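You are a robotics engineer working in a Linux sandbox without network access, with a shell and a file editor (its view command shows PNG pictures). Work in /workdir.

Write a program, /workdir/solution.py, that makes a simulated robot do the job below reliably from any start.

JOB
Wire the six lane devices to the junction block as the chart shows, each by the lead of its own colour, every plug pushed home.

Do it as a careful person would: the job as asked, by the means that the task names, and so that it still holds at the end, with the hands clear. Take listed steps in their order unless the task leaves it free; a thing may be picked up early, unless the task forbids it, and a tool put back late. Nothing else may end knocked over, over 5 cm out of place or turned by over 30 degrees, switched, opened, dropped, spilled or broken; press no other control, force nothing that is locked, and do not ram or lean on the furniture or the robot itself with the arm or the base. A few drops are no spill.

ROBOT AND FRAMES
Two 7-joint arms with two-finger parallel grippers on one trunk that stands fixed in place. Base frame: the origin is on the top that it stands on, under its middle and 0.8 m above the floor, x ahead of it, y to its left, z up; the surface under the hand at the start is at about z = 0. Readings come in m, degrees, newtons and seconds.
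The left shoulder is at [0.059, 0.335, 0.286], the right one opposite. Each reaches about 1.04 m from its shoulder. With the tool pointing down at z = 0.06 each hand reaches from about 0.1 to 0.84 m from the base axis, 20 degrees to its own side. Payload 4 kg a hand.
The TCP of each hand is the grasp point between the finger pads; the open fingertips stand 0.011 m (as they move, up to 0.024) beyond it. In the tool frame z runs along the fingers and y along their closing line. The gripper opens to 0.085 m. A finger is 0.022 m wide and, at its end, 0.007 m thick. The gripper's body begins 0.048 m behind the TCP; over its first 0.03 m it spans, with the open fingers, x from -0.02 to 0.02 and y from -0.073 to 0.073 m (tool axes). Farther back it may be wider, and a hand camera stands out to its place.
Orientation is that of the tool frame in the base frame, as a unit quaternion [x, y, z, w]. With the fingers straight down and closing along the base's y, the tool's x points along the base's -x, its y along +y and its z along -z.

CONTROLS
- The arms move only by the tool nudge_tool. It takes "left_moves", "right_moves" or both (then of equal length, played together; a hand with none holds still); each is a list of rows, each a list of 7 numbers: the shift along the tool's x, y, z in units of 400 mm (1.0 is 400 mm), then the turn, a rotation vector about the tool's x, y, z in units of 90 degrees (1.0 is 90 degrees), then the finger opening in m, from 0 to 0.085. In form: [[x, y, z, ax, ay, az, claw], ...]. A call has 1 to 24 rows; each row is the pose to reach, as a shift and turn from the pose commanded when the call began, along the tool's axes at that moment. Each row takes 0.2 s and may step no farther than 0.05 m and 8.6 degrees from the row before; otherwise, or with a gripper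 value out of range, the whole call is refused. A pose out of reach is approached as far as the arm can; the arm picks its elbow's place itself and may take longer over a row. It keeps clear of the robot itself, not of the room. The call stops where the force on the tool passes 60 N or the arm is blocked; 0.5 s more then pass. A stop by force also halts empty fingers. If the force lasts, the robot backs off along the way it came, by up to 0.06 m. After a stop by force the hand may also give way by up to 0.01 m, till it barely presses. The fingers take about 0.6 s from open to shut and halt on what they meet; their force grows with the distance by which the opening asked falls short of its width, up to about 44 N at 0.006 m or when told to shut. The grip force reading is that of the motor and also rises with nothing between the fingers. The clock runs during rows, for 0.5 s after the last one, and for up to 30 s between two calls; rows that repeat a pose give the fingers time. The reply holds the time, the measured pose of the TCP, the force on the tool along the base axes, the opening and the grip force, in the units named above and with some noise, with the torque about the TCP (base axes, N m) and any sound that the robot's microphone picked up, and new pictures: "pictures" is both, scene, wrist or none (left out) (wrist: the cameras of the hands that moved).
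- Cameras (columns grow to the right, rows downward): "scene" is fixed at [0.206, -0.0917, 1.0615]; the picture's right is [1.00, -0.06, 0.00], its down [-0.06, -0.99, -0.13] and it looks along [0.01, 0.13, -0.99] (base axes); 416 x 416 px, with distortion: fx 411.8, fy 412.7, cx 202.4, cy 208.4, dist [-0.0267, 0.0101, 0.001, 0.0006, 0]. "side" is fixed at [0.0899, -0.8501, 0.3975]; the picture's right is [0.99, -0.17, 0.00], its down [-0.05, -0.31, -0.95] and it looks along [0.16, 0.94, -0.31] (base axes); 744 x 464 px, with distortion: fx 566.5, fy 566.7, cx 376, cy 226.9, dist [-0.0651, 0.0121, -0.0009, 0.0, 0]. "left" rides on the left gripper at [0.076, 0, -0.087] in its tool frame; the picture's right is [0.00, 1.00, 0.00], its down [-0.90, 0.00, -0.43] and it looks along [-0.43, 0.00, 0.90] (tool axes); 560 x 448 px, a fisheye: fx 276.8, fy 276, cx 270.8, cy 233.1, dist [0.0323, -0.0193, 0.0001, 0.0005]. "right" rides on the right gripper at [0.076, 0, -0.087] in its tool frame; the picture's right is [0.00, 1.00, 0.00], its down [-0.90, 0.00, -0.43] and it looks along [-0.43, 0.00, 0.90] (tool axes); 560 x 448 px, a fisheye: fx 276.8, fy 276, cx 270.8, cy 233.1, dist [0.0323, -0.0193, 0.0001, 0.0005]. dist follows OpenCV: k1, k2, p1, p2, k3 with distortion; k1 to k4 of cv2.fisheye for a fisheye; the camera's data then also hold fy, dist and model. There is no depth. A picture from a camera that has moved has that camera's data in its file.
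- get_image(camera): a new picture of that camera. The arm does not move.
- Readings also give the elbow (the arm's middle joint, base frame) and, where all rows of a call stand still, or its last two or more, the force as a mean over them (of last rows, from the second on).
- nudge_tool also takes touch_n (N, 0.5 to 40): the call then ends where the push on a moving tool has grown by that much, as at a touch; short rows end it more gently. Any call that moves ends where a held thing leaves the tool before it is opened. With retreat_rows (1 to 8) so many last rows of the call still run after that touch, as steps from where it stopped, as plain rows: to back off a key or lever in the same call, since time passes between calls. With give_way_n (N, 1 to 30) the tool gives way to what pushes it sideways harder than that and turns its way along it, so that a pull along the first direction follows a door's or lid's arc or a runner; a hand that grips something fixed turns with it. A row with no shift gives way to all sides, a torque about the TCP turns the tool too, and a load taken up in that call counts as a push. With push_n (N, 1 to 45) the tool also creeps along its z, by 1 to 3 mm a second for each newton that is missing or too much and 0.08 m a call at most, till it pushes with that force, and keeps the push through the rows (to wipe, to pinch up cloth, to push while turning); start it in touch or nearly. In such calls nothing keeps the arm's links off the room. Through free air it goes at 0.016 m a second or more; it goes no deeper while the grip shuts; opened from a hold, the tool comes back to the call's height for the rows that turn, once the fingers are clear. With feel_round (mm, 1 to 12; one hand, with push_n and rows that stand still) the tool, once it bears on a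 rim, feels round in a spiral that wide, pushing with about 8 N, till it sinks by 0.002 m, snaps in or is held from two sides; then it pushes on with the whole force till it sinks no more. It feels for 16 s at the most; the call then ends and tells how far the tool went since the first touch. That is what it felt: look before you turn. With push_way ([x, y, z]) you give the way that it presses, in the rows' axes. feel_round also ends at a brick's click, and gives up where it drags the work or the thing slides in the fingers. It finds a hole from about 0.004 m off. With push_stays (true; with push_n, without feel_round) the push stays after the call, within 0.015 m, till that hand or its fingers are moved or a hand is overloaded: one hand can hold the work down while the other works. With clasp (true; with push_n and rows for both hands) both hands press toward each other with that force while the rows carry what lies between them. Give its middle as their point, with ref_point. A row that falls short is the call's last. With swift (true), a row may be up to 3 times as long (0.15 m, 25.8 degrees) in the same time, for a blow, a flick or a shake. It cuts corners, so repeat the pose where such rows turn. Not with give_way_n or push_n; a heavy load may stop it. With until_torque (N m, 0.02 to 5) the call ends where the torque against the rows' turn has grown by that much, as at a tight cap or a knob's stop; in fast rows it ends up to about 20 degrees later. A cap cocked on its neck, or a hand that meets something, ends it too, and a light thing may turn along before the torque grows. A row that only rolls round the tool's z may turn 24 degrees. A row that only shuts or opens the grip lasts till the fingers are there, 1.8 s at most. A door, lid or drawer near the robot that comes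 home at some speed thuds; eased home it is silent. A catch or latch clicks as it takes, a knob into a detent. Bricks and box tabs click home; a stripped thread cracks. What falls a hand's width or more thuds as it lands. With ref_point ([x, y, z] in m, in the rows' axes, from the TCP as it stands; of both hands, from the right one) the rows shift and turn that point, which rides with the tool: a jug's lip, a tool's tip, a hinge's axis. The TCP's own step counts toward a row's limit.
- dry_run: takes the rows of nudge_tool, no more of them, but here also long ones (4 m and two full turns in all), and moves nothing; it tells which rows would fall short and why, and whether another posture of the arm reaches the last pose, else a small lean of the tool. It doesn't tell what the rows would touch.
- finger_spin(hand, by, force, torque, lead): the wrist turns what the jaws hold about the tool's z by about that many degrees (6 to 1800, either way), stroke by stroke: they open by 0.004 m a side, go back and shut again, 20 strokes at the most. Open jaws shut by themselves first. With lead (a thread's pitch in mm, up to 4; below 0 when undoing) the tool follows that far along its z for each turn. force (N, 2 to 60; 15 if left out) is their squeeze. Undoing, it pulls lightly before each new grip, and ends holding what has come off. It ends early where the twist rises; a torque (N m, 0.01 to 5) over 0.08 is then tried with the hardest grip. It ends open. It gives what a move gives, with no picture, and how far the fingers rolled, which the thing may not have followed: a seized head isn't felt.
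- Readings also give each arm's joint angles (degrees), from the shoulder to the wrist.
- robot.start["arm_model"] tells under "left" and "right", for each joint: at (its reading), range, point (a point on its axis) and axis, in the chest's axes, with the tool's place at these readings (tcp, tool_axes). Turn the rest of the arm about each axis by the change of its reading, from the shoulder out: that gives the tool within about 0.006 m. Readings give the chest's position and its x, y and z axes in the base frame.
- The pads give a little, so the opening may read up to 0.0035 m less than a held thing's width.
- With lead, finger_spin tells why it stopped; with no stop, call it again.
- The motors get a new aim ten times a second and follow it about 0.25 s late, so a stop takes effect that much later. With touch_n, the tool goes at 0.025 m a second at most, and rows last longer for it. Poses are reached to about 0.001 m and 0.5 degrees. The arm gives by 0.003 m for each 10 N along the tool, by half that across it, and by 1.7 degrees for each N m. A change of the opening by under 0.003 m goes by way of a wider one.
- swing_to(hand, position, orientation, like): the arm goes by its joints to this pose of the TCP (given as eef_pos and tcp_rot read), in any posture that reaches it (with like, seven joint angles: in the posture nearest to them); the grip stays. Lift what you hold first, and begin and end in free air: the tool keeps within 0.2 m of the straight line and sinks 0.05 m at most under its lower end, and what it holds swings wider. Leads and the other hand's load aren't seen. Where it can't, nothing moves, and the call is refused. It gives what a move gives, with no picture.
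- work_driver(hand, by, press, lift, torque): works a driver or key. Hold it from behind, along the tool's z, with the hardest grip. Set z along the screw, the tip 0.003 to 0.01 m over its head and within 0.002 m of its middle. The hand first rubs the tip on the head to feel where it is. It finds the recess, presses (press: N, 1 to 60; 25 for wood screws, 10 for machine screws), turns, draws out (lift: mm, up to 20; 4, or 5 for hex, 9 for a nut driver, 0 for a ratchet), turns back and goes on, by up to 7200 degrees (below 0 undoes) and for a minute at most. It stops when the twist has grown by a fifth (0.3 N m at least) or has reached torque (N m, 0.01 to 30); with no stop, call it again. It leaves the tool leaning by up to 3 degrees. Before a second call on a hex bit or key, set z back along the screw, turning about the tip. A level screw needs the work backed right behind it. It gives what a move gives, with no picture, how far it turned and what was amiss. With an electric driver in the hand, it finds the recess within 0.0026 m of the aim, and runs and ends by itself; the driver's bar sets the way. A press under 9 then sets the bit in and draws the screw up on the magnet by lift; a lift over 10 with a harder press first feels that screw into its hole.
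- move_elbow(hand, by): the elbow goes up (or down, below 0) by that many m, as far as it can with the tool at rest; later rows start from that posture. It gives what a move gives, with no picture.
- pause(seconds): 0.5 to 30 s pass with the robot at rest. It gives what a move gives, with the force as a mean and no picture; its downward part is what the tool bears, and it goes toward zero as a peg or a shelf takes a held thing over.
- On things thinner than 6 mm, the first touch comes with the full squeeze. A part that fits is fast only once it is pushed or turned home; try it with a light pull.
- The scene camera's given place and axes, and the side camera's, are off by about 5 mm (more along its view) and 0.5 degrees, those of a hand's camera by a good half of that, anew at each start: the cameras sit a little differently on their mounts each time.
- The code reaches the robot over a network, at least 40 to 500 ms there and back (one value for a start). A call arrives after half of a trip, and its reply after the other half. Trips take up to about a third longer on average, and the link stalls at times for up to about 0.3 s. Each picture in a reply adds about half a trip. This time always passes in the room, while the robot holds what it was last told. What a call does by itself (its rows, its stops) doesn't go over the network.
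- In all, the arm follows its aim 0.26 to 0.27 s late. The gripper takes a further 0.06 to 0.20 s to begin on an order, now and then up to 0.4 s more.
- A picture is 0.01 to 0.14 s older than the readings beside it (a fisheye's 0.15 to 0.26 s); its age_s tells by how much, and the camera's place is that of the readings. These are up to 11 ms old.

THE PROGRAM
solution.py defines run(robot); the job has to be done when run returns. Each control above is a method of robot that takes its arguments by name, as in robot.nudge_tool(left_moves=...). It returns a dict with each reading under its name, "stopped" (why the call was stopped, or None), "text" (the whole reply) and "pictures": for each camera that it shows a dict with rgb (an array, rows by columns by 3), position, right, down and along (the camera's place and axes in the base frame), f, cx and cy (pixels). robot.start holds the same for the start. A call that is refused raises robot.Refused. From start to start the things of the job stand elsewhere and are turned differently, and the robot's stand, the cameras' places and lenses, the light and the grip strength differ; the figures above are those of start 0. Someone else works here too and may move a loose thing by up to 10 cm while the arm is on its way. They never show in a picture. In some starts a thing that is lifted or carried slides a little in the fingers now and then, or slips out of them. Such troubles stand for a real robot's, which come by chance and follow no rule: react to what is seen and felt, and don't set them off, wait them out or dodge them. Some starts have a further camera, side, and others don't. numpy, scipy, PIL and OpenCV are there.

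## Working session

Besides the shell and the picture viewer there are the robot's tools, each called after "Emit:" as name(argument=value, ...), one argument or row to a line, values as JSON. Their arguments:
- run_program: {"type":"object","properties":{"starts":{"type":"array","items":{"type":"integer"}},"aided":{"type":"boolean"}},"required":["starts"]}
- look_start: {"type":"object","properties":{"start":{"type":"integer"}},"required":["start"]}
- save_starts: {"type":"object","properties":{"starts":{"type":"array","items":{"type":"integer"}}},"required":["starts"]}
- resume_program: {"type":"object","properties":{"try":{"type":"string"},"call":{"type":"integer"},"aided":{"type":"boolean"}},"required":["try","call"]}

Start 0 reads:
t: 0.0
left_eef_pos: [0.4123, 0.2033, 0.2883]
left_tcp_rot: [0.0, 1.0, 0.0, 0.0]
left_ft_force: [0.2, -0.8, 0.3]
left_torque: [-0.01, 0.01, 0.01]
left_gripper_width: 0.0852
left_grasp_force: 0.0
left_joint angles: [-6.0, 13.0, -31.6, 97.5, 7.1, 71.5, 152.8]
left_elbow: [0.1492, 0.3459, 0.6988]
right_eef_pos: [0.413, -0.202, 0.3499]
right_tcp_rot: [0.0, 1.0, 0.0, 0.0]
right_ft_force: [0.1, 0.7, -0.1]
right_torque: [-0.01, 0.02, 0.03]
right_gripper_width: 0.0851
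right_grasp_force: 0.1
right_joint angles: [-30.9, 21.5, -72.2, 87.5, 20.5, 85.9, 138.4]
right_elbow: [0.1805, -0.4149, 0.6794]
chest position: [-0.0, 0.0002, 0.2858]
chest axes: [[1.0, -0.0004, 0.0], [0.0004, 1.0, 0.0], [0.0, 0.0, 1.0]]
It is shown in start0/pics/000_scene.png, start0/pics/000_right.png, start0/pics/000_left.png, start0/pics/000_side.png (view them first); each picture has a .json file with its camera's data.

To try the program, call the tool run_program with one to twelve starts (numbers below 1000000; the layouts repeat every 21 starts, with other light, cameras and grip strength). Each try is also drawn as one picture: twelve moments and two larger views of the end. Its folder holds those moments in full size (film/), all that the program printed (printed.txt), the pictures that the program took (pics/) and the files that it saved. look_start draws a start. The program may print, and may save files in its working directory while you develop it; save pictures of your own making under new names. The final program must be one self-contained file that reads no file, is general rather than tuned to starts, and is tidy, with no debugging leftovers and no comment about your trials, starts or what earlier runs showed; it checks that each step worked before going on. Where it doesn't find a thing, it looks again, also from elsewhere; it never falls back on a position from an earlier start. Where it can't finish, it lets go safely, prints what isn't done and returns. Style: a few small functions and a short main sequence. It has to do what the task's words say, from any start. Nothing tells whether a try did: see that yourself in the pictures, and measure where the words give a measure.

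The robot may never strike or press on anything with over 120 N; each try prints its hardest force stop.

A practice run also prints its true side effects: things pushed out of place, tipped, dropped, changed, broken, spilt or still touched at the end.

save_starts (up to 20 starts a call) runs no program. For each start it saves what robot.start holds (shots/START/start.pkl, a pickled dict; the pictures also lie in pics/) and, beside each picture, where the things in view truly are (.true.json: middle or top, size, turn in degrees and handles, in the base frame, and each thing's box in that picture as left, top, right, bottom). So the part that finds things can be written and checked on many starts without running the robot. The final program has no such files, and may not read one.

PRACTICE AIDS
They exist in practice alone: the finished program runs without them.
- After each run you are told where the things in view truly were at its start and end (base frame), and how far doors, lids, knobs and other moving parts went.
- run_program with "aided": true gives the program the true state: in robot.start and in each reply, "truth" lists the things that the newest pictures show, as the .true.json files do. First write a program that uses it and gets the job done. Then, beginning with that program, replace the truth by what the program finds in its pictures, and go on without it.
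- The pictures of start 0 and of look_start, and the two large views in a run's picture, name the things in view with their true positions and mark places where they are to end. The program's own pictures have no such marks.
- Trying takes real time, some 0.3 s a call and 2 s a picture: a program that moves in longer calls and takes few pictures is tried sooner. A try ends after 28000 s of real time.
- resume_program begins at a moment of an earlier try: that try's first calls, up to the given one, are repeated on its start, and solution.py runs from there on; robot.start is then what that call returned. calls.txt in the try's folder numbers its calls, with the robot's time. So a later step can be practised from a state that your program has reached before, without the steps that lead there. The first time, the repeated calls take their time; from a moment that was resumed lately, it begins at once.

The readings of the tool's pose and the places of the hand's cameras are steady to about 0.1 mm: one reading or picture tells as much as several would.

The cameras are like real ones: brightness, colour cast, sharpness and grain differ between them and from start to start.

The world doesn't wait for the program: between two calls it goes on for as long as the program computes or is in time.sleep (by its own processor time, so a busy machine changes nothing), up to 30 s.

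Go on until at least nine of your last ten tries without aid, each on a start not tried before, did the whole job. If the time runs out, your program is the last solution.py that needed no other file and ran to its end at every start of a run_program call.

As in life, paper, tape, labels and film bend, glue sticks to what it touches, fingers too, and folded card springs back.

```bash
cd /workdir; ls -laR . | head -60; cat start0/pics/*.json; nproc; free -g; python3 -c "import cv2, numpy, scipy; print(cv2.__version__, numpy.__version__, scipy.__version__)"
```

```text
.:
total 16
drwxr-xr-x  4 agent agent 4096 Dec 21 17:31 .
drwxr-xr-x 22 root  root  4096 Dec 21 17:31 ..
drwxr-xr-x  2 agent agent 4096 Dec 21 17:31 pics
drwxr-xr-x  3 agent agent 4096 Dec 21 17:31 start0

./pics:
total 8
drwxr-xr-x 2 agent agent 4096 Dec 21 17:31 .
drwxr-xr-x 4 agent agent 4096 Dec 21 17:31 ..

./start0:
total 12
drwxr-xr-x 3 agent agent 4096 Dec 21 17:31 .
drwxr-xr-x 4 agent agent 4096 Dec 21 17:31 ..
drwxr-xr-x 2 agent agent 4096 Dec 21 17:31 pics

./start0/pics:
total 1468
drwxr-xr-x 2 agent agent   4096 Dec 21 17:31 .
drwxr-xr-x 3 agent agent   4096 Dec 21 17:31 ..
-rw-r--r-- 1 agent agent    273 Jan  1  1970 000_left.json
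-rw-r--r-- 1 agent agent 368808 Jan  1  1970 000_left.png
-rw-r--r-- 1 agent agent    269 Jan  1  1970 000_right.json
-rw-r--r-- 1 agent agent 362429 Jan  1  1970 000_right.png
-rw-r--r-- 1 agent agent    274 Jan  1  1970 000_scene.json
-rw-r--r-- 1 agent agent 264379 Jan  1  1970 000_scene.png
-rw-r--r-- 1 agent agent    275 Jan  1  1970 000_side.json
-rw-r--r-- 1 agent agent 471387 Jan  1  1970 000_side.png
{"position": [0.3362, 0.2028, 0.3759], "right": [0.0012, 1.0, -0.0016], "down": [0.9032, -0.0004, 0.4292], "along": [0.4292, -0.0019, -0.9032], "f": 276.8, "cx": 270.8, "cy": 233.1, "fy": 276.0, "dist": [0.0323, -0.0193, 0.0001, 0.0005], "model": "fisheye", "age_s": 0.235}{"position": [0.3374, -0.2018, 0.4364], "right": [0.0016, 1.0, -0.0008], "down": [0.9028, -0.001, 0.43], "along": [0.43, -0.0013, -0.9028], "f": 276.8, "cx": 270.8, "cy": 233.1, "fy": 276.0, "dist": [0.0323, -0.0193, 0.0001, 0.0005], "model": "fisheye", "age_s": 0.247}{"position": [0.206, -0.0917, 1.0615], "right": [0.9982, -0.0592, 0.0], "down": [-0.0586, -0.9895, -0.132], "along": [0.0078, 0.1318, -0.9912], "f": 411.8, "cx": 202.4, "cy": 208.4, "fy": 412.7, "dist": [-0.0267, 0.0101, 0.001, 0.0006, 0], "model": "radial", "age_s": 0.049}{"position": [0.0899, -0.8501, 0.3975], "right": [0.9852, -0.1714, 0.0], "down": [-0.0531, -0.3052, -0.9508], "along": [0.1629, 0.9368, -0.3098], "f": 566.5, "cx": 376.0, "cy": 226.9, "fy": 566.7, "dist": [-0.0651, 0.0121, -0.0009, 0.0, 0], "model": "radial", "age_s": 0.047}2
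               total        used        free      shared  buff/cache   available
Mem:               3           0           3           0           0           3
Swap:              0           0           0
4.12.0 2.3.5 1.16.1
```

View /workdir/start0/pics/000_scene.png

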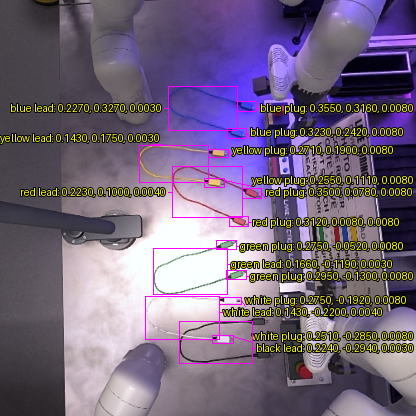

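View /workdir/start0/pics/000_right.png

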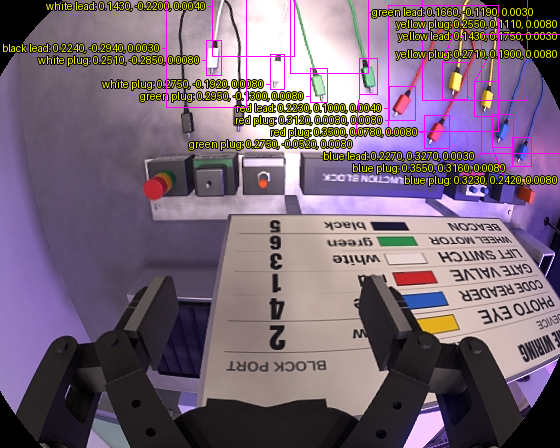

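View /workdir/start0/pics/000_left.png

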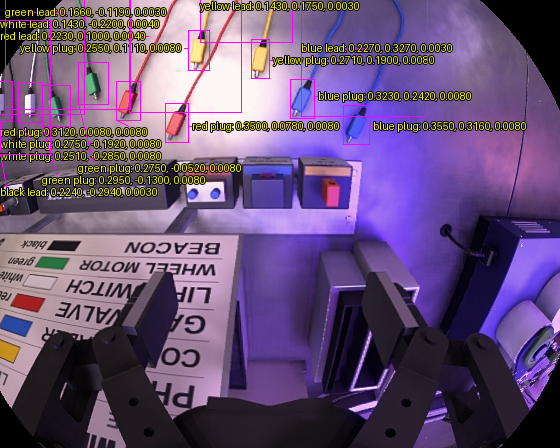

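View /workdir/start0/pics/000_side.png

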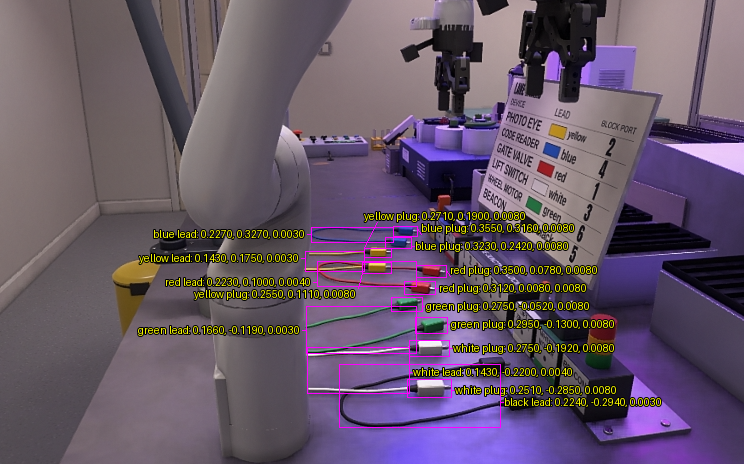

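Emit:
save_starts(
  starts=[0,1,2,3,4,5,6,7,8,9,10],
)

```text
shots/0: start.pkl, pics/000_scene.true.json, pics/000_right.true.json, pics/000_left.true.json, pics/000_side.true.json
shots/1: start.pkl, pics/000_scene.true.json, pics/000_right.true.json, pics/000_left.true.json, pics/000_side.true.json
shots/2: start.pkl, pics/000_scene.true.json, pics/000_right.true.json, pics/000_left.true.json, pics/000_side.true.json
shots/3: start.pkl, pics/000_scene.true.json, pics/000_right.true.json, pics/000_left.true.json, pics/000_side.true.json
shots/4: start.pkl, pics/000_scene.true.json, pics/000_right.true.json, pics/000_left.true.json, pics/000_side.true.json
shots/5: start.pkl, pics/000_scene.true.json, pics/000_right.true.json, pics/000_left.true.json, pics/000_side.true.json
shots/6: start.pkl, pics/000_scene.true.json, pics/000_right.true.json, pics/000_left.true.json, pics/000_side.true.json
shots/7: start.pkl, pics/000_scene.true.json, pics/000_right.true.json, pics/000_left.true.json, pics/000_side.true.json
shots/8: start.pkl, pics/000_scene.true.json, pics/000_right.true.json, pics/000_left.true.json, pics/000_side.true.json
shots/9: start.pkl, pics/000_scene.true.json, pics/000_right.true.json, pics/000_left.true.json, pics/000_side.true.json
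shots/10: start.pkl, pics/000_scene.true.json, pics/000_right.true.json, pics/000_left.true.json, pics/000_side.true.json
```

Emit:
save_starts(
  starts=[11,12,13,14,15,16,17,18,19,20],
)

```text
shots/11: start.pkl, pics/000_scene.true.json, pics/000_right.true.json, pics/000_left.true.json, pics/000_side.true.json
shots/12: start.pkl, pics/000_scene.true.json, pics/000_right.true.json, pics/000_left.true.json, pics/000_side.true.json
shots/13: start.pkl, pics/000_scene.true.json, pics/000_right.true.json, pics/000_left.true.json, pics/000_side.true.json
shots/14: start.pkl, pics/000_scene.true.json, pics/000_right.true.json, pics/000_left.true.json, pics/000_side.true.json
shots/15: start.pkl, pics/000_scene.true.json, pics/000_right.true.json, pics/000_left.true.json, pics/000_side.true.json
shots/16: start.pkl, pics/000_scene.true.json, pics/000_right.true.json, pics/000_left.true.json, pics/000_side.true.json
shots/17: start.pkl, pics/000_scene.true.json, pics/000_right.true.json, pics/000_left.true.json, pics/000_side.true.json
shots/18: start.pkl, pics/000_scene.true.json, pics/000_right.true.json, pics/000_left.true.json, pics/000_side.true.json
shots/19: start.pkl, pics/000_scene.true.json, pics/000_right.true.json, pics/000_left.true.json, pics/000_side.true.json
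shots/20: start.pkl, pics/000_scene.true.json, pics/000_right.true.json, pics/000_left.true.json, pics/000_side.true.json
```

```bash
cd /workdir; ls -R shots/0; for c in scene right left side; do echo $c; cat shots/0/pics/000_$c.true.json; echo; done; python3 -c "
import pickle
d=pickle.load(open('shots/0/start.pkl','rb'))
for k,v in d.items():
    if k=='pictures':
        for c,p in v.items(): print(c,{a:(b if a!='rgb' else b.shape) for a,b in p.items()})
    else: print(repr(k),v)
"
```

```text
shots/0:
pics
start.pkl

shots/0/pics:
000_left.json
000_left.png
000_left.true.json
000_right.json
000_right.png
000_right.true.json
000_scene.json
000_scene.png
000_scene.true.json
000_side.json
000_side.png
000_side.true.json
scene
{"time_s": 0.0, "things": [{"name": "yellow lead", "centre": [0.143, 0.175, 0.003], "corners": [[0.231, 0.116, 0.008], [0.247, 0.195, 0.008], [0.079, 0.215, 0.002], [0.073, 0.16, 0.002]], "top_z": 0.008, "box": [139, 145, 208, 182]}, {"name": "yellow plug", "centre": [0.271, 0.19, 0.008], "size": [0.016, 0.016, 0.054], "yaw": -101.0, "tilt": 90, "foot_top_z": [0.0, 0.016], "box": [208, 149, 228, 157]}, {"name": "yellow plug", "centre": [0.255, 0.111, 0.008], "size": [0.016, 0.016, 0.054], "yaw": -101.0, "tilt": 90, "foot_top_z": [0.0, 0.016], "box": [204, 178, 224, 187]}, {"name": "blue lead", "centre": [0.227, 0.327, 0.003], "corners": [[0.301, 0.252, 0.008], [0.332, 0.326, 0.008], [0.181, 0.38, 0.002], [0.15, 0.33, 0.002]], "top_z": 0.008, "box": [168, 86, 237, 130]}, {"name": "blue plug", "centre": [0.355, 0.316, 0.008], "size": [0.016, 0.016, 0.054], "yaw": -113.0, "tilt": 90, "foot_top_z": [0.0, 0.016], "box": [237, 101, 256, 111]}, {"name": "blue plug", "centre": [0.323, 0.242, 0.008], "size": [0.016, 0.016, 0.054], "yaw": -113.0, "tilt":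 90, "foot_top_z": [0.0, 0.016], "box": [227, 128, 246, 138]}, {"name": "red lead", "centre": [0.223, 0.1, 0.004], "corners": [[0.29, 0.019, 0.008], [0.328, 0.09, 0.008], [0.173, 0.156, 0.004], [0.149, 0.114, 0.006]], "top_z": 0.008, "box": [172, 166, 242, 217]}, {"name": "red plug", "centre": [0.35, 0.078, 0.008], "size": [0.016, 0.016, 0.054], "yaw": -118.0, "tilt": 90, "foot_top_z": [0.0, 0.016], "box": [242, 188, 261, 198]}, {"name": "red plug", "centre": [0.312, 0.008, 0.008], "size": [0.016, 0.016, 0.054], "yaw": -118.0, "tilt": 90, "foot_top_z": [0.0, 0.016], "box": [229, 216, 248, 226]}, {"name": "white lead", "centre": [0.143, -0.22, 0.004], "corners": [[0.227, -0.283, 0.008], [0.251, -0.189, 0.008], [0.08, -0.179, 0.002], [0.067, -0.232, 0.003]], "top_z": 0.008, "box": [145, 296, 219, 339]}, {"name": "white plug", "centre": [0.275, -0.192, 0.008], "size": [0.016, 0.016, 0.054], "yaw": -97.0, "tilt": 90, "foot_top_z": [0.0, 0.016], "box": [219, 297, 241, 304]}, {"name": "white plug", "centre": [0.251, -0.285, 0.008], "size": [0.016, 0.016, 0.054], "yaw": -96.0, "tilt": 90, "foot_top_z": [0.0, 0.016], "box": [212, 335, 233, 343]}, {"name": "green lead", "centre": [0.166, -0.119, 0.003], "corners": [[0.1, -0.16, 0.002], [0.271, -0.136, 0.008], [0.251, -0.058, 0.008], [0.092, -0.106, 0.002]], "top_z": 0.008, "box": [153, 248, 227, 294]}, {"name": "green plug", "centre": [0.275, -0.052, 0.008], "size": [0.016, 0.016, 0.054], "yaw": -76.0, "tilt": 90, "foot_top_z": [0.0, 0.016], "box": [216, 240, 236, 249]}, {"name": "green plug", "centre": [0.295, -0.13, 0.008], "size": [0.016, 0.016, 0.054], "yaw": -75.0, "tilt": 90, "foot_top_z": [0.0, 0.016], "box": [226, 270, 246, 279]}, {"name": "black lead", "centre": [0.224, -0.294, 0.003], "corners": [[0.152, -0.324, 0.002],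 [0.324, -0.33, 0.008], [0.318, -0.247, 0.008], [0.154, -0.269, 0.002]], "top_z": 0.008, "box": [179, 321, 252, 363]}]}
right
{"time_s": 0.0, "things": [{"name": "yellow lead", "centre": [0.143, 0.175, 0.003], "corners": [[0.231, 0.116, 0.008], [0.247, 0.195, 0.008], [0.079, 0.215, 0.002], [0.073, 0.16, 0.002]], "top_z": 0.008, "box": [422, -26, 527, 100]}, {"name": "yellow plug", "centre": [0.271, 0.19, 0.008], "size": [0.016, 0.016, 0.054], "yaw": -101.0, "tilt": 90, "foot_top_z": [0.0, 0.016], "box": [474, 81, 498, 116]}, {"name": "yellow plug", "centre": [0.255, 0.111, 0.008], "size": [0.016, 0.016, 0.054], "yaw": -101.0, "tilt": 90, "foot_top_z": [0.0, 0.016], "box": [442, 62, 467, 99]}, {"name": "blue lead", "centre": [0.227, 0.327, 0.003], "corners": [[0.301, 0.252, 0.008], [0.332, 0.326, 0.008], [0.181, 0.38, 0.002], [0.15, 0.33, 0.002]], "top_z": 0.008, "box": [481, 34, 562, 153]}, {"name": "blue plug", "centre": [0.355, 0.316, 0.008], "size": [0.016, 0.016, 0.054], "yaw": -113.0, "tilt": 90, "foot_top_z": [0.0, 0.016], "box": [512, 137, 531, 166]}, {"name": "blue plug", "centre": [0.323, 0.242, 0.008], "size": [0.016, 0.016, 0.054], "yaw": -113.0, "tilt": 90, "foot_top_z": [0.0, 0.016], "box": [492, 114, 513, 147]}, {"name": "red lead", "centre": [0.223, 0.1, 0.004], "corners": [[0.29, 0.019, 0.008], [0.328, 0.09, 0.008], [0.173, 0.156, 0.004], [0.149, 0.114, 0.006]], "top_z": 0.008, "box": [388, 5, 498, 131]}, {"name": "red plug", "centre": [0.35, 0.078, 0.008], "size": [0.016, 0.016, 0.054], "yaw": -118.0, "tilt": 90, "foot_top_z": [0.0, 0.016], "box": [424, 115, 449, 148]}, {"name": "red plug", "centre": [0.312, 0.008, 0.008], "size": [0.016, 0.016, 0.054], "yaw": -118.0, "tilt": 90, "foot_top_z": [0.0, 0.016], "box": [389, 86, 415, 120]}, {"name": "white lead",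 "centre": [0.143, -0.22, 0.004], "corners": [[0.227, -0.283, 0.008], [0.251, -0.189, 0.008], [0.08, -0.179, 0.002], [0.067, -0.232, 0.003]], "top_z": 0.008, "box": [212, -49, 294, 56]}, {"name": "white plug", "centre": [0.275, -0.192, 0.008], "size": [0.016, 0.016, 0.054], "yaw": -97.0, "tilt": 90, "foot_top_z": [0.0, 0.016], "box": [270, 54, 284, 89]}, {"name": "white plug", "centre": [0.251, -0.285, 0.008], "size": [0.016, 0.016, 0.054], "yaw": -96.0, "tilt": 90, "foot_top_z": [0.0, 0.016], "box": [206, 40, 221, 75]}, {"name": "green lead", "centre": [0.166, -0.119, 0.003], "corners": [[0.1, -0.16, 0.002], [0.271, -0.136, 0.008], [0.251, -0.058, 0.008], [0.092, -0.106, 0.002]], "top_z": 0.008, "box": [290, -37, 368, 73]}, {"name": "green plug", "centre": [0.275, -0.052, 0.008], "size": [0.016, 0.016, 0.054], "yaw": -76.0, "tilt": 90, "foot_top_z": [0.0, 0.016], "box": [359, 58, 377, 94]}, {"name": "green plug", "centre": [0.295, -0.13, 0.008], "size": [0.016, 0.016, 0.054], "yaw": -75.0, "tilt": 90, "foot_top_z": [0.0, 0.016], "box": [310, 68, 327, 102]}, {"name": "black lead", "centre": [0.224, -0.294, 0.003], "corners": [[0.152, -0.324, 0.002], [0.324, -0.33, 0.008], [0.318, -0.247, 0.008], [0.154, -0.269, 0.002]], "top_z": 0.008, "box": [166, -8, 246, 107]}]}
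left
{"time_s": 0.0, "things": [{"name": "yellow lead", "centre": [0.143, 0.175, 0.003], "corners": [[0.231, 0.116, 0.008], [0.247, 0.195, 0.008], [0.079, 0.215, 0.002], [0.073, 0.16, 0.002]], "top_z": 0.008, "box": [200, -70, 292, 42]}, {"name": "yellow plug", "centre": [0.271, 0.19, 0.008], "size": [0.016, 0.016, 0.054], "yaw": -101.0, "tilt": 90, "foot_top_z": [0.0, 0.016], "box": [251, 39, 269, 78]}, {"name": "yellow plug", "centre": [0.255, 0.111, 0.008], "size": [0.016, 0.016, 0.054], "yaw": -101.0, "tilt": 90, "foot_top_z": [0.0, 0.016], "box": [188, 30, 209, 70]}, {"name": "blue lead", "centre": [0.227, 0.327, 0.003], "corners": [[0.301, 0.252, 0.008], [0.332, 0.326, 0.008], [0.181, 0.38, 0.002], [0.15, 0.33, 0.002]], "top_z": 0.008, "box": [301, -24, 427, 116]}, {"name": "blue plug", "centre": [0.355, 0.316, 0.008], "size": [0.016, 0.016, 0.054], "yaw": -113.0, "tilt": 90, "foot_top_z": [0.0, 0.016], "box": [343, 105, 369, 144]}, {"name": "blue plug", "centre": [0.323, 0.242, 0.008], "size": [0.016, 0.016, 0.054], "yaw": -113.0, "tilt": 90, "foot_top_z": [0.0, 0.016], "box": [290, 79, 314, 118]}, {"name": "red lead", "centre": [0.223, 0.1, 0.004], "corners": [[0.29, 0.019, 0.008], [0.328, 0.09, 0.008], [0.173, 0.156, 0.004], [0.149, 0.114, 0.006]], "top_z": 0.008, "box": [129, -25, 241, 112]}, {"name": "red plug", "centre": [0.35, 0.078, 0.008], "size": [0.016, 0.016, 0.054], "yaw": -118.0, "tilt": 90, "foot_top_z": [0.0, 0.016], "box": [165, 103, 188, 142]}, {"name": "red plug", "centre": [0.312, 0.008, 0.008], "size": [0.016, 0.016, 0.054], "yaw": -118.0, "tilt": 90, "foot_top_z": [0.0, 0.016], "box": [116, 81, 140, 120]}, {"name": "white lead", "centre": [0.143, -0.22, 0.004], "corners": [[0.227, -0.283, 0.008], [0.251, -0.189, 0.008], [0.08, -0.179, 0.002],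 [0.067, -0.232, 0.003]], "top_z": 0.008, "box": [-25, -33, 84, 114]}, {"name": "white plug", "centre": [0.275, -0.192, 0.008], "size": [0.016, 0.016, 0.054], "yaw": -97.0, "tilt": 90, "foot_top_z": [0.0, 0.016], "box": [18, 82, 42, 122]}, {"name": "white plug", "centre": [0.251, -0.285, 0.008], "size": [0.016, 0.016, 0.054], "yaw": -96.0, "tilt": 90, "foot_top_z": [0.0, 0.016], "box": [-12, 81, 12, 121]}, {"name": "green lead", "centre": [0.166, -0.119, 0.003], "corners": [[0.1, -0.16, 0.002], [0.271, -0.136, 0.008], [0.251, -0.058, 0.008], [0.092, -0.106, 0.002]], "top_z": 0.008, "box": [5, -38, 130, 109]}, {"name": "green plug", "centre": [0.275, -0.052, 0.008], "size": [0.016, 0.016, 0.054], "yaw": -76.0, "tilt": 90, "foot_top_z": [0.0, 0.016], "box": [78, 62, 108, 104]}, {"name": "green plug", "centre": [0.295, -0.13, 0.008], "size": [0.016, 0.016, 0.054], "yaw": -75.0, "tilt": 90, "foot_top_z": [0.0, 0.016], "box": [42, 85, 70, 126]}, {"name": "black lead", "centre": [0.224, -0.294, 0.003], "corners": [[0.152, -0.324, 0.002], [0.324, -0.33, 0.008], [0.318, -0.247, 0.008], [0.154, -0.269, 0.002]], "top_z": 0.008, "box": [-37, 20, 50, 154]}]}
side
{"time_s": 0.0, "things": [{"name": "yellow lead", "centre": [0.143, 0.175, 0.003], "corners": [[0.231, 0.116, 0.008], [0.247, 0.195, 0.008], [0.079, 0.215, 0.002], [0.073, 0.16, 0.002]], "top_z": 0.008, "box": [305, 251, 364, 271]}, {"name": "yellow plug", "centre": [0.271, 0.19, 0.008], "size": [0.016, 0.016, 0.054], "yaw": -101.0, "tilt": 90, "foot_top_z": [0.0, 0.016], "box": [364, 248, 391, 257]}, {"name": "yellow plug", "centre": [0.255, 0.111, 0.008], "size": [0.016, 0.016, 0.054], "yaw": -101.0, "tilt": 90, "foot_top_z": [0.0, 0.016], "box": [362, 262, 391, 273]}, {"name": "blue lead", "centre": [0.227, 0.327, 0.003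], "corners": [[0.301, 0.252, 0.008], [0.332, 0.326, 0.008], [0.181, 0.38, 0.002], [0.15, 0.33, 0.002]], "top_z": 0.008, "box": [311, 227, 393, 242]}, {"name": "blue plug", "centre": [0.355, 0.316, 0.008], "size": [0.016, 0.016, 0.054], "yaw": -113.0, "tilt": 90, "foot_top_z": [0.0, 0.016], "box": [393, 226, 417, 236]}, {"name": "blue plug", "centre": [0.323, 0.242, 0.008], "size": [0.016, 0.016, 0.054], "yaw": -113.0, "tilt": 90, "foot_top_z": [0.0, 0.016], "box": [385, 237, 411, 248]}, {"name": "red lead", "centre": [0.223, 0.1, 0.004], "corners": [[0.29, 0.019, 0.008], [0.328, 0.09, 0.008], [0.173, 0.156, 0.004], [0.149, 0.114, 0.006]], "top_z": 0.008, "box": [317, 261, 416, 286]}, {"name": "red plug", "centre": [0.35, 0.078, 0.008], "size": [0.016, 0.016, 0.054], "yaw": -118.0, "tilt": 90, "foot_top_z": [0.0, 0.016], "box": [416, 265, 446, 277]}, {"name": "red plug", "centre": [0.312, 0.008, 0.008], "size": [0.016, 0.016, 0.054], "yaw": -118.0, "tilt": 90, "foot_top_z": [0.0, 0.016], "box": [404, 281, 435, 294]}, {"name": "white lead", "centre": [0.143, -0.22, 0.004], "corners": [[0.227, -0.283, 0.008], [0.251, -0.189, 0.008], [0.08, -0.179, 0.002], [0.067, -0.232, 0.003]], "top_z": 0.008, "box": [307, 347, 409, 393]}, {"name": "white plug", "centre": [0.275, -0.192, 0.008], "size": [0.016, 0.016, 0.054], "yaw": -97.0, "tilt": 90, "foot_top_z": [0.0, 0.016], "box": [409, 340, 449, 356]}, {"name": "white plug", "centre": [0.251, -0.285, 0.008], "size": [0.016, 0.016, 0.054], "yaw": -96.0, "tilt": 90, "foot_top_z": [0.0, 0.016], "box": [407, 379, 451, 397]}, {"name": "green lead", "centre": [0.166, -0.119, 0.003], "corners": [[0.1, -0.16, 0.002], [0.271, -0.136, 0.008], [0.251, -0.058, 0.008], [0.092, -0.106, 0.002]], "top_z": 0.008, "box": [306, 306, 416, 353]}, {"name":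 "green plug", "centre": [0.275, -0.052, 0.008], "size": [0.016, 0.016, 0.054], "yaw": -76.0, "tilt": 90, "foot_top_z": [0.0, 0.016], "box": [391, 297, 422, 311]}, {"name": "green plug", "centre": [0.295, -0.13, 0.008], "size": [0.016, 0.016, 0.054], "yaw": -75.0, "tilt": 90, "foot_top_z": [0.0, 0.016], "box": [415, 317, 447, 333]}, {"name": "black lead", "centre": [0.224, -0.294, 0.003], "corners": [[0.152, -0.324, 0.002], [0.324, -0.33, 0.008], [0.318, -0.247, 0.008], [0.154, -0.269, 0.002]], "top_z": 0.008, "box": [339, 364, 500, 427]}]}
'stopped' None
'text' t: 0.0
left_eef_pos: [0.4123, 0.2033, 0.2883]
left_tcp_rot: [0.0, 1.0, 0.0, 0.0]
left_ft_force: [0.2, -0.8, 0.3]
left_torque: [-0.01, 0.01, 0.01]
left_gripper_width: 0.0852
left_grasp_force: 0.0
left_joint angles: [-6.0, 13.0, -31.6, 97.5, 7.1, 71.5, 152.8]
left_elbow: [0.1492, 0.3459, 0.6988]
right_eef_pos: [0.413, -0.202, 0.3499]
right_tcp_rot: [0.0, 1.0, 0.0, 0.0]
right_ft_force: [0.1, 0.7, -0.1]
right_torque: [-0.01, 0.02, 0.03]
right_gripper_width: 0.0851
right_grasp_force: 0.1
right_joint angles: [-30.9, 21.5, -72.2, 87.5, 20.5, 85.9, 138.4]
right_elbow: [0.1805, -0.4149, 0.6794]
chest position: [-0.0, 0.0002, 0.2858]
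chest axes: [[1.0, -0.0004, 0.0], [0.0004, 1.0, 0.0], [0.0, 0.0, 1.0]]
't' 0.0
'left_eef_pos' [0.4123, 0.2033, 0.2883]
'left_tcp_rot' [0.0, 1.0, 0.0, 0.0]
'left_ft_force' [0.2, -0.8, 0.3]
'left_torque' [-0.01, 0.01, 0.01]
'left_gripper_width' 0.0852
'left_grasp_force' 0.0
'left_joint angles' [-6.0, 13.0, -31.6, 97.5, 7.1, 71.5, 152.8]
'left_elbow' [0.1492, 0.3459, 0.6988]
'right_eef_pos' [0.413, -0.202, 0.3499]
'right_tcp_rot' [0.0, 1.0, 0.0, 0.0]
'right_ft_force' [0.1, 0.7, -0.1]
'right_torque' [-0.01, 0.02, 0.03]
'right_gripper_width' 0.0851
'right_grasp_force' 0.1
'right_joint angles' [-30.9, 21.5, -72.2, 87.5, 20.5, 85.9, 138.4]
'right_elbow' [0.1805, -0.4149, 0.6794]
'chest position' [-0.0, 0.0002, 0.2858]
'chest axes' [[1.0, -0.0004, 0.0], [0.0004, 1.0, 0.0], [0.0, 0.0, 1.0]]
scene {'position': array([ 0.206 , -0.0917,  1.0615]), 'right': array([ 0.9982, -0.0592,  0.    ]), 'down': array([-0.0586, -0.9895, -0.132 ]), 'along': array([ 0.0078,  0.1318, -0.9912]), 'f': 411.8, 'cx': 202.4, 'cy': 208.4, 'fy': 412.7, 'dist': array([-0.0267,  0.0101,  0.001 ,  0.0006,  0.    ]), 'model': 'radial', 'age_s': 0.049, 'rgb': (416, 416, 3)}
right {'position': array([ 0.3374, -0.2018,  0.4364]), 'right': array([ 1.6e-03,  1.0e+00, -8.0e-04]), 'down': array([ 0.9028, -0.001 ,  0.43  ]), 'along': array([ 0.43  , -0.0013, -0.9028]), 'f': 276.8, 'cx': 270.8, 'cy': 233.1, 'fy': 276.0, 'dist': array([ 0.0323, -0.0193,  0.0001,  0.0005]), 'model': 'fisheye', 'age_s': 0.247, 'rgb': (448, 560, 3)}
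left {'position': array([0.3362, 0.2028, 0.3759]), 'right': array([ 0.0012,  1.    , -0.0016]), 'down': array([ 9.032e-01, -4.000e-04,  4.292e-01]), 'along': array([ 0.4292, -0.0019, -0.9032]), 'f': 276.8, 'cx': 270.8, 'cy': 233.1, 'fy': 276.0, 'dist': array([ 0.0323, -0.0193,  0.0001,  0.0005]), 'model': 'fisheye', 'age_s': 0.235, 'rgb': (448, 560, 3)}
side {'position': array([ 0.0899, -0.8501,  0.3975]), 'right': array([ 0.9852, -0.1714,  0.    ]), 'down': array([-0.0531, -0.3052, -0.9508]), 'along': array([ 0.1629,  0.9368, -0.3098]), 'f': 566.5, 'cx': 376.0, 'cy': 226.9, 'fy': 566.7, 'dist': array([-0.0651,  0.0121, -0.0009,  0.    ,  0.    ]), 'model': 'radial', 'age_s': 0.047, 'rgb': (464, 744, 3)}
'arm_model' {'left': {'at': [-5.97, 12.96, -31.55, 97.52, 7.1, 71.52, 152.83], 'range': [[-175.0, 175.0], [-126.0, 126.0], [-175.0, 175.0], [2.0, 145.0], [-175.0, 175.0], [-117.0, 117.0], [-175.0, 175.0]], 'point': [[0.06, 0.33, -0.1283], [0.0594, 0.3353, 0.0], [0.1057, 0.3466, 0.2051], [0.15, 0.3458, 0.4108], [0.3232, 0.2497, 0.3455], [0.4124, 0.2036, 0.3119], [0.4123, 0.2035, 0.1444]], 'axis': [[0.0, 0.0, -1.0], [-0.104, 0.9946, 0.0], [0.2231, 0.0233, 0.9745], [0.4185, 0.9006, -0.1174], [0.8436, -0.4334, -0.3171], [0.4569, 0.8895, -0.0001], [0.0, -0.0001, -1.0]], 'slides': [False, False, False, False, False, False, False], 'tcp': [0.4123, 0.2035, 0.0024], 'tool_axes': [[-1.0, 0.0003, 0.0], [0.0003, 1.0, -0.0001], [0.0, -0.0001, -1.0]]}, 'right': {'at': [-30.9, 21.49, -72.15, 87.48, 20.47, 85.88, 138.44], 'range': [[-175.0, 175.0], [-126.0, 126.0], [-175.0, 175.0], [2.0, 145.0], [-175.0, 175.0], [-117.0, 117.0], [-175.0, 175.0]], 'point': [[0.06, -0.33, -0.1283], [0.0572, -0.3346, 0.0], [0.1201, -0.3797, 0.1958], [0.1824, -0.4147, 0.3938], [0.3342, -0.2722, 0.3811], [0.4132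, -0.202, 0.3736], [0.4131, -0.2019, 0.2061]], 'axis': [[0.0, 0.0, 1.0], [0.5135, 0.8581, 0.0], [-0.3144, 0.1881, -0.9305], [-0.6026, 0.7178, 0.3488], [-0.7466, -0.6614, 0.0712], [-0.6631, 0.7485, -0.0001], [-0.0005, -0.0004, 1.0]], 'slides': [False, False, False, False, False, False, False], 'tcp': [0.4132, -0.2018, 0.0641], 'tool_axes': [[-1.0, 0.0005, -0.0005], [0.0005, 1.0, 0.0004], [0.0005, 0.0004, -1.0]]}}
```

```bash
cd /workdir; mkdir -p dev; cat > dev/mont.py <<'E'
import sys, cv2, numpy as np
def mont(files, out, cols, scale=1.0):
    ims=[cv2.imread(f) if isinstance(f,str) else f for f in files]
    ims=[i for i in ims if i is not None]
    h=max(i.shape[0] for i in ims); w=max(i.shape[1] for i in ims)
    rows=(len(ims)+cols-1)//cols
    M=np.zeros((rows*h,cols*w,3),np.uint8)
    for k,i in enumerate(ims):
        M[(k//cols)*h:(k//cols)*h+i.shape[0],(k%cols)*w:(k%cols)*w+i.shape[1]]=i
    if scale!=1: M=cv2.resize(M,None,fx=scale,fy=scale,interpolation=cv2.INTER_AREA if scale<1 else cv2.INTER_CUBIC)
    cv2.imwrite(out,M)
if __name__=='__main__':
    mont(sys.argv[4:],sys.argv[1],int(sys.argv[2]),float(sys.argv[3]))
E
python3 dev/mont.py /tmp/m1.png 4 1 $(for i in 0 1 2 3 4 5 6 7 8 9 10 11; do echo shots/$i/pics/000_scene.png; done)
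python3 dev/mont.py /tmp/m2.png 3 1 $(for i in 1 2 3 4 5 6 7 8 9; do echo shots/$i/pics/000_right.png; done)
python3 - <<'E'
import pickle
for i in range(21):
    d=pickle.load(open(f'/workdir/shots/{i}/start.pkl','rb'))
    print(i,d['left_eef_pos'],d['right_eef_pos'],d['left_tcp_rot'],d['chest position'],list(d['pictures']),d['pictures']['scene']['position'],d['pictures']['left']['f'],d['pictures']['left']['rgb'].shape, d['pictures']['right']['f'])
E
```

```text
0 [0.4123, 0.2033, 0.2883] [0.413, -0.202, 0.3499] [0.0, 1.0, 0.0, 0.0] [-0.0, 0.0002, 0.2858] ['scene', 'right', 'left', 'side'] [ 0.206  -0.0917  1.0615] 276.8 (448, 560, 3) 276.8
1 [0.464, 0.2828, 0.2728] [0.3683, -0.0775, 0.3694] [0.0, 1.0, 0.0, 0.0] [0.0001, 0.0, 0.2858] ['scene', 'right', 'left', 'side'] [0.0895 0.0775 1.084 ] 276.8 (448, 560, 3) 276.8
2 [0.4217, 0.1834, 0.3238] [0.477, -0.261, 0.3516] [0.0, 1.0, 0.0, 0.0] [0.0002, -0.0001, 0.2857] ['scene', 'right', 'left', 'side'] [ 0.0581 -0.2527  1.0244] 276.8 (448, 560, 3) 276.8
3 [0.4348, 0.1499, 0.3526] [0.4112, -0.2061, 0.3341] [0.0, 1.0, 0.0, 0.0] [-0.0, -0.0, 0.2858] ['scene', 'right', 'left', 'side'] [0.0511 0.114  1.0701] 276.8 (448, 560, 3) 276.8
4 [0.431, 0.1601, 0.282] [0.4986, -0.2162, 0.2727] [0.0, 1.0, 0.0, 0.0] [-0.0, 0.0, 0.286] ['scene', 'right', 'left', 'side'] [ 0.1339 -0.0361  1.0739] 276.8 (448, 560, 3) 276.8
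5 [0.4362, 0.146, 0.3205] [0.4045, -0.2188, 0.3527] [0.0, 1.0, 0.0, 0.0] [0.0001, 0.0, 0.2858] ['scene', 'right', 'left', 'side'] [ 0.0523 -0.2613  1.0133] 276.8 (448, 560, 3) 276.8
6 [0.4345, 0.1505, 0.3011] [0.4256, -0.1745, 0.3512] [0.0, 1.0, 0.0, 0.0] [0.0, -0.0002, 0.2859] ['scene', 'right', 'left', 'side'] [-0.219  -0.0541  1.3133] 276.8 (448, 560, 3) 276.8
7 [0.4149, 0.1982, 0.3507] [0.426, -0.1731, 0.3286] [0.0, 1.0, 0.0, 0.0] [-0.0002, 0.0, 0.2857] ['scene', 'right', 'left', 'side'] [-0.1002  0.1736  1.3621] 276.8 (448, 560, 3) 276.8
8 [0.4585, 0.0364, 0.363] [0.3816, -0.2564, 0.3469] [0.0, 1.0, 0.0, 0.0] [0.0, -0.0, 0.2858] ['scene', 'right', 'left', 'side'] [-0.0196  0.0158  1.0152] 276.8 (448, 560, 3) 276.8
9 [0.4253, 0.1748, 0.3346] [0.4267, -0.1713, 0.3228] [0.0, 1.0, 0.0, 0.0] [0.0002, 0.0001, 0.2858] ['scene', 'right', 'left', 'side'] [-0.0194 -0.2083  1.0129] 276.8 (448, 560, 3) 276.8
10 [0.4524, 0.0808, 0.287] [0.4868, -0.2421, 0.3288] [0.0, 1.0, 0.0, 0.0] [-0.0, 0.0, 0.2857] ['scene', 'right', 'left', 'side'] [ 0.0878 -0.1439  1.026 ] 276.8 (448, 560, 3) 276.8
11 [0.3586, 0.1138, 0.3618] [0.4915, -0.2323, 0.2952] [0.001, 1.0, 0.0, 0.0] [-0.0, 0.0, 0.2858] ['scene', 'right', 'left', 'side'] [ 0.1644 -0.0703  1.0549] 276.8 (448, 560, 3) 276.8
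12 [0.4597, -0.0025, 0.3741] [0.4482, -0.4598, 0.3373] [0.0, 1.0, 0.0, 0.0] [-0.0001, -0.0001, 0.2859] ['scene', 'right', 'left', 'side'] [ 0.0229 -0.0565  1.0291] 276.8 (448, 560, 3) 276.8
13 [0.4526, 0.081, 0.3436] [0.3785, -0.2611, 0.34] [0.0, 1.0, 0.0, 0.0] [0.0, -0.0, 0.2857] ['scene', 'right', 'left', 'side'] [ 0.0924 -0.0115  1.055 ] 276.8 (448, 560, 3) 276.8
14 [0.3611, 0.1061, 0.3736] [0.5223, -0.2735, 0.2693] [0.0, 1.0, 0.0, 0.0] [-0.0002, 0.0, 0.2858] ['scene', 'right', 'left', 'side'] [ 0.1586 -0.2393  1.0117] 276.8 (448, 560, 3) 276.8
15 [0.3816, 0.2564, 0.3699] [0.3602, -0.1079, 0.3525] [0.0, 1.0, 0.0, 0.0] [-0.0001, 0.0001, 0.2859] ['scene', 'right', 'left', 'side'] [0.0191 0.0893 1.3808] 276.8 (448, 560, 3) 276.8
16 [0.4901, 0.2353, 0.2823] [0.4141, -0.2004, 0.3524] [0.0, 1.0, 0.0, 0.0] [0.0, -0.0002, 0.2859] ['scene', 'right', 'left', 'side'] [ 0.1271 -0.0425  1.0513] 276.8 (448, 560, 3) 276.8
17 [0.4292, 0.1649, 0.3727] [0.4189, -0.1894, 0.3296] [0.0, 1.0, 0.0, 0.0] [0.0, 0.0001, 0.2859] ['scene', 'right', 'left', 'side'] [0.0862 0.0194 1.0555] 276.8 (448, 560, 3) 276.8
18 [0.4402, 0.1334, 0.3409] [0.4137, -0.2003, 0.3447] [0.0, 1.0, 0.0, 0.0] [-0.0, -0.0, 0.2859] ['scene', 'right', 'left', 'side'] [-0.027  -0.0801  1.0406] 276.8 (448, 560, 3) 276.8
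19 [0.4083, 0.2115, 0.3417] [0.3525, -0.1314, 0.3739] [0.0, 1.0, 0.0, 0.0] [-0.0, -0.0, 0.2859] ['scene', 'right', 'left', 'side'] [-0.0868 -0.1654  0.9576] 276.8 (448, 560, 3) 276.8
20 [0.4485, 0.1023, 0.3008] [0.4806, -0.2538, 0.2965] [0.0, 1.0, 0.0, 0.0] [-0.0001, 0.0, 0.2859] ['scene', 'right', 'left', 'side'] [-0.1317 -0.0877  1.3918] 276.8 (448, 560, 3) 276.8
```

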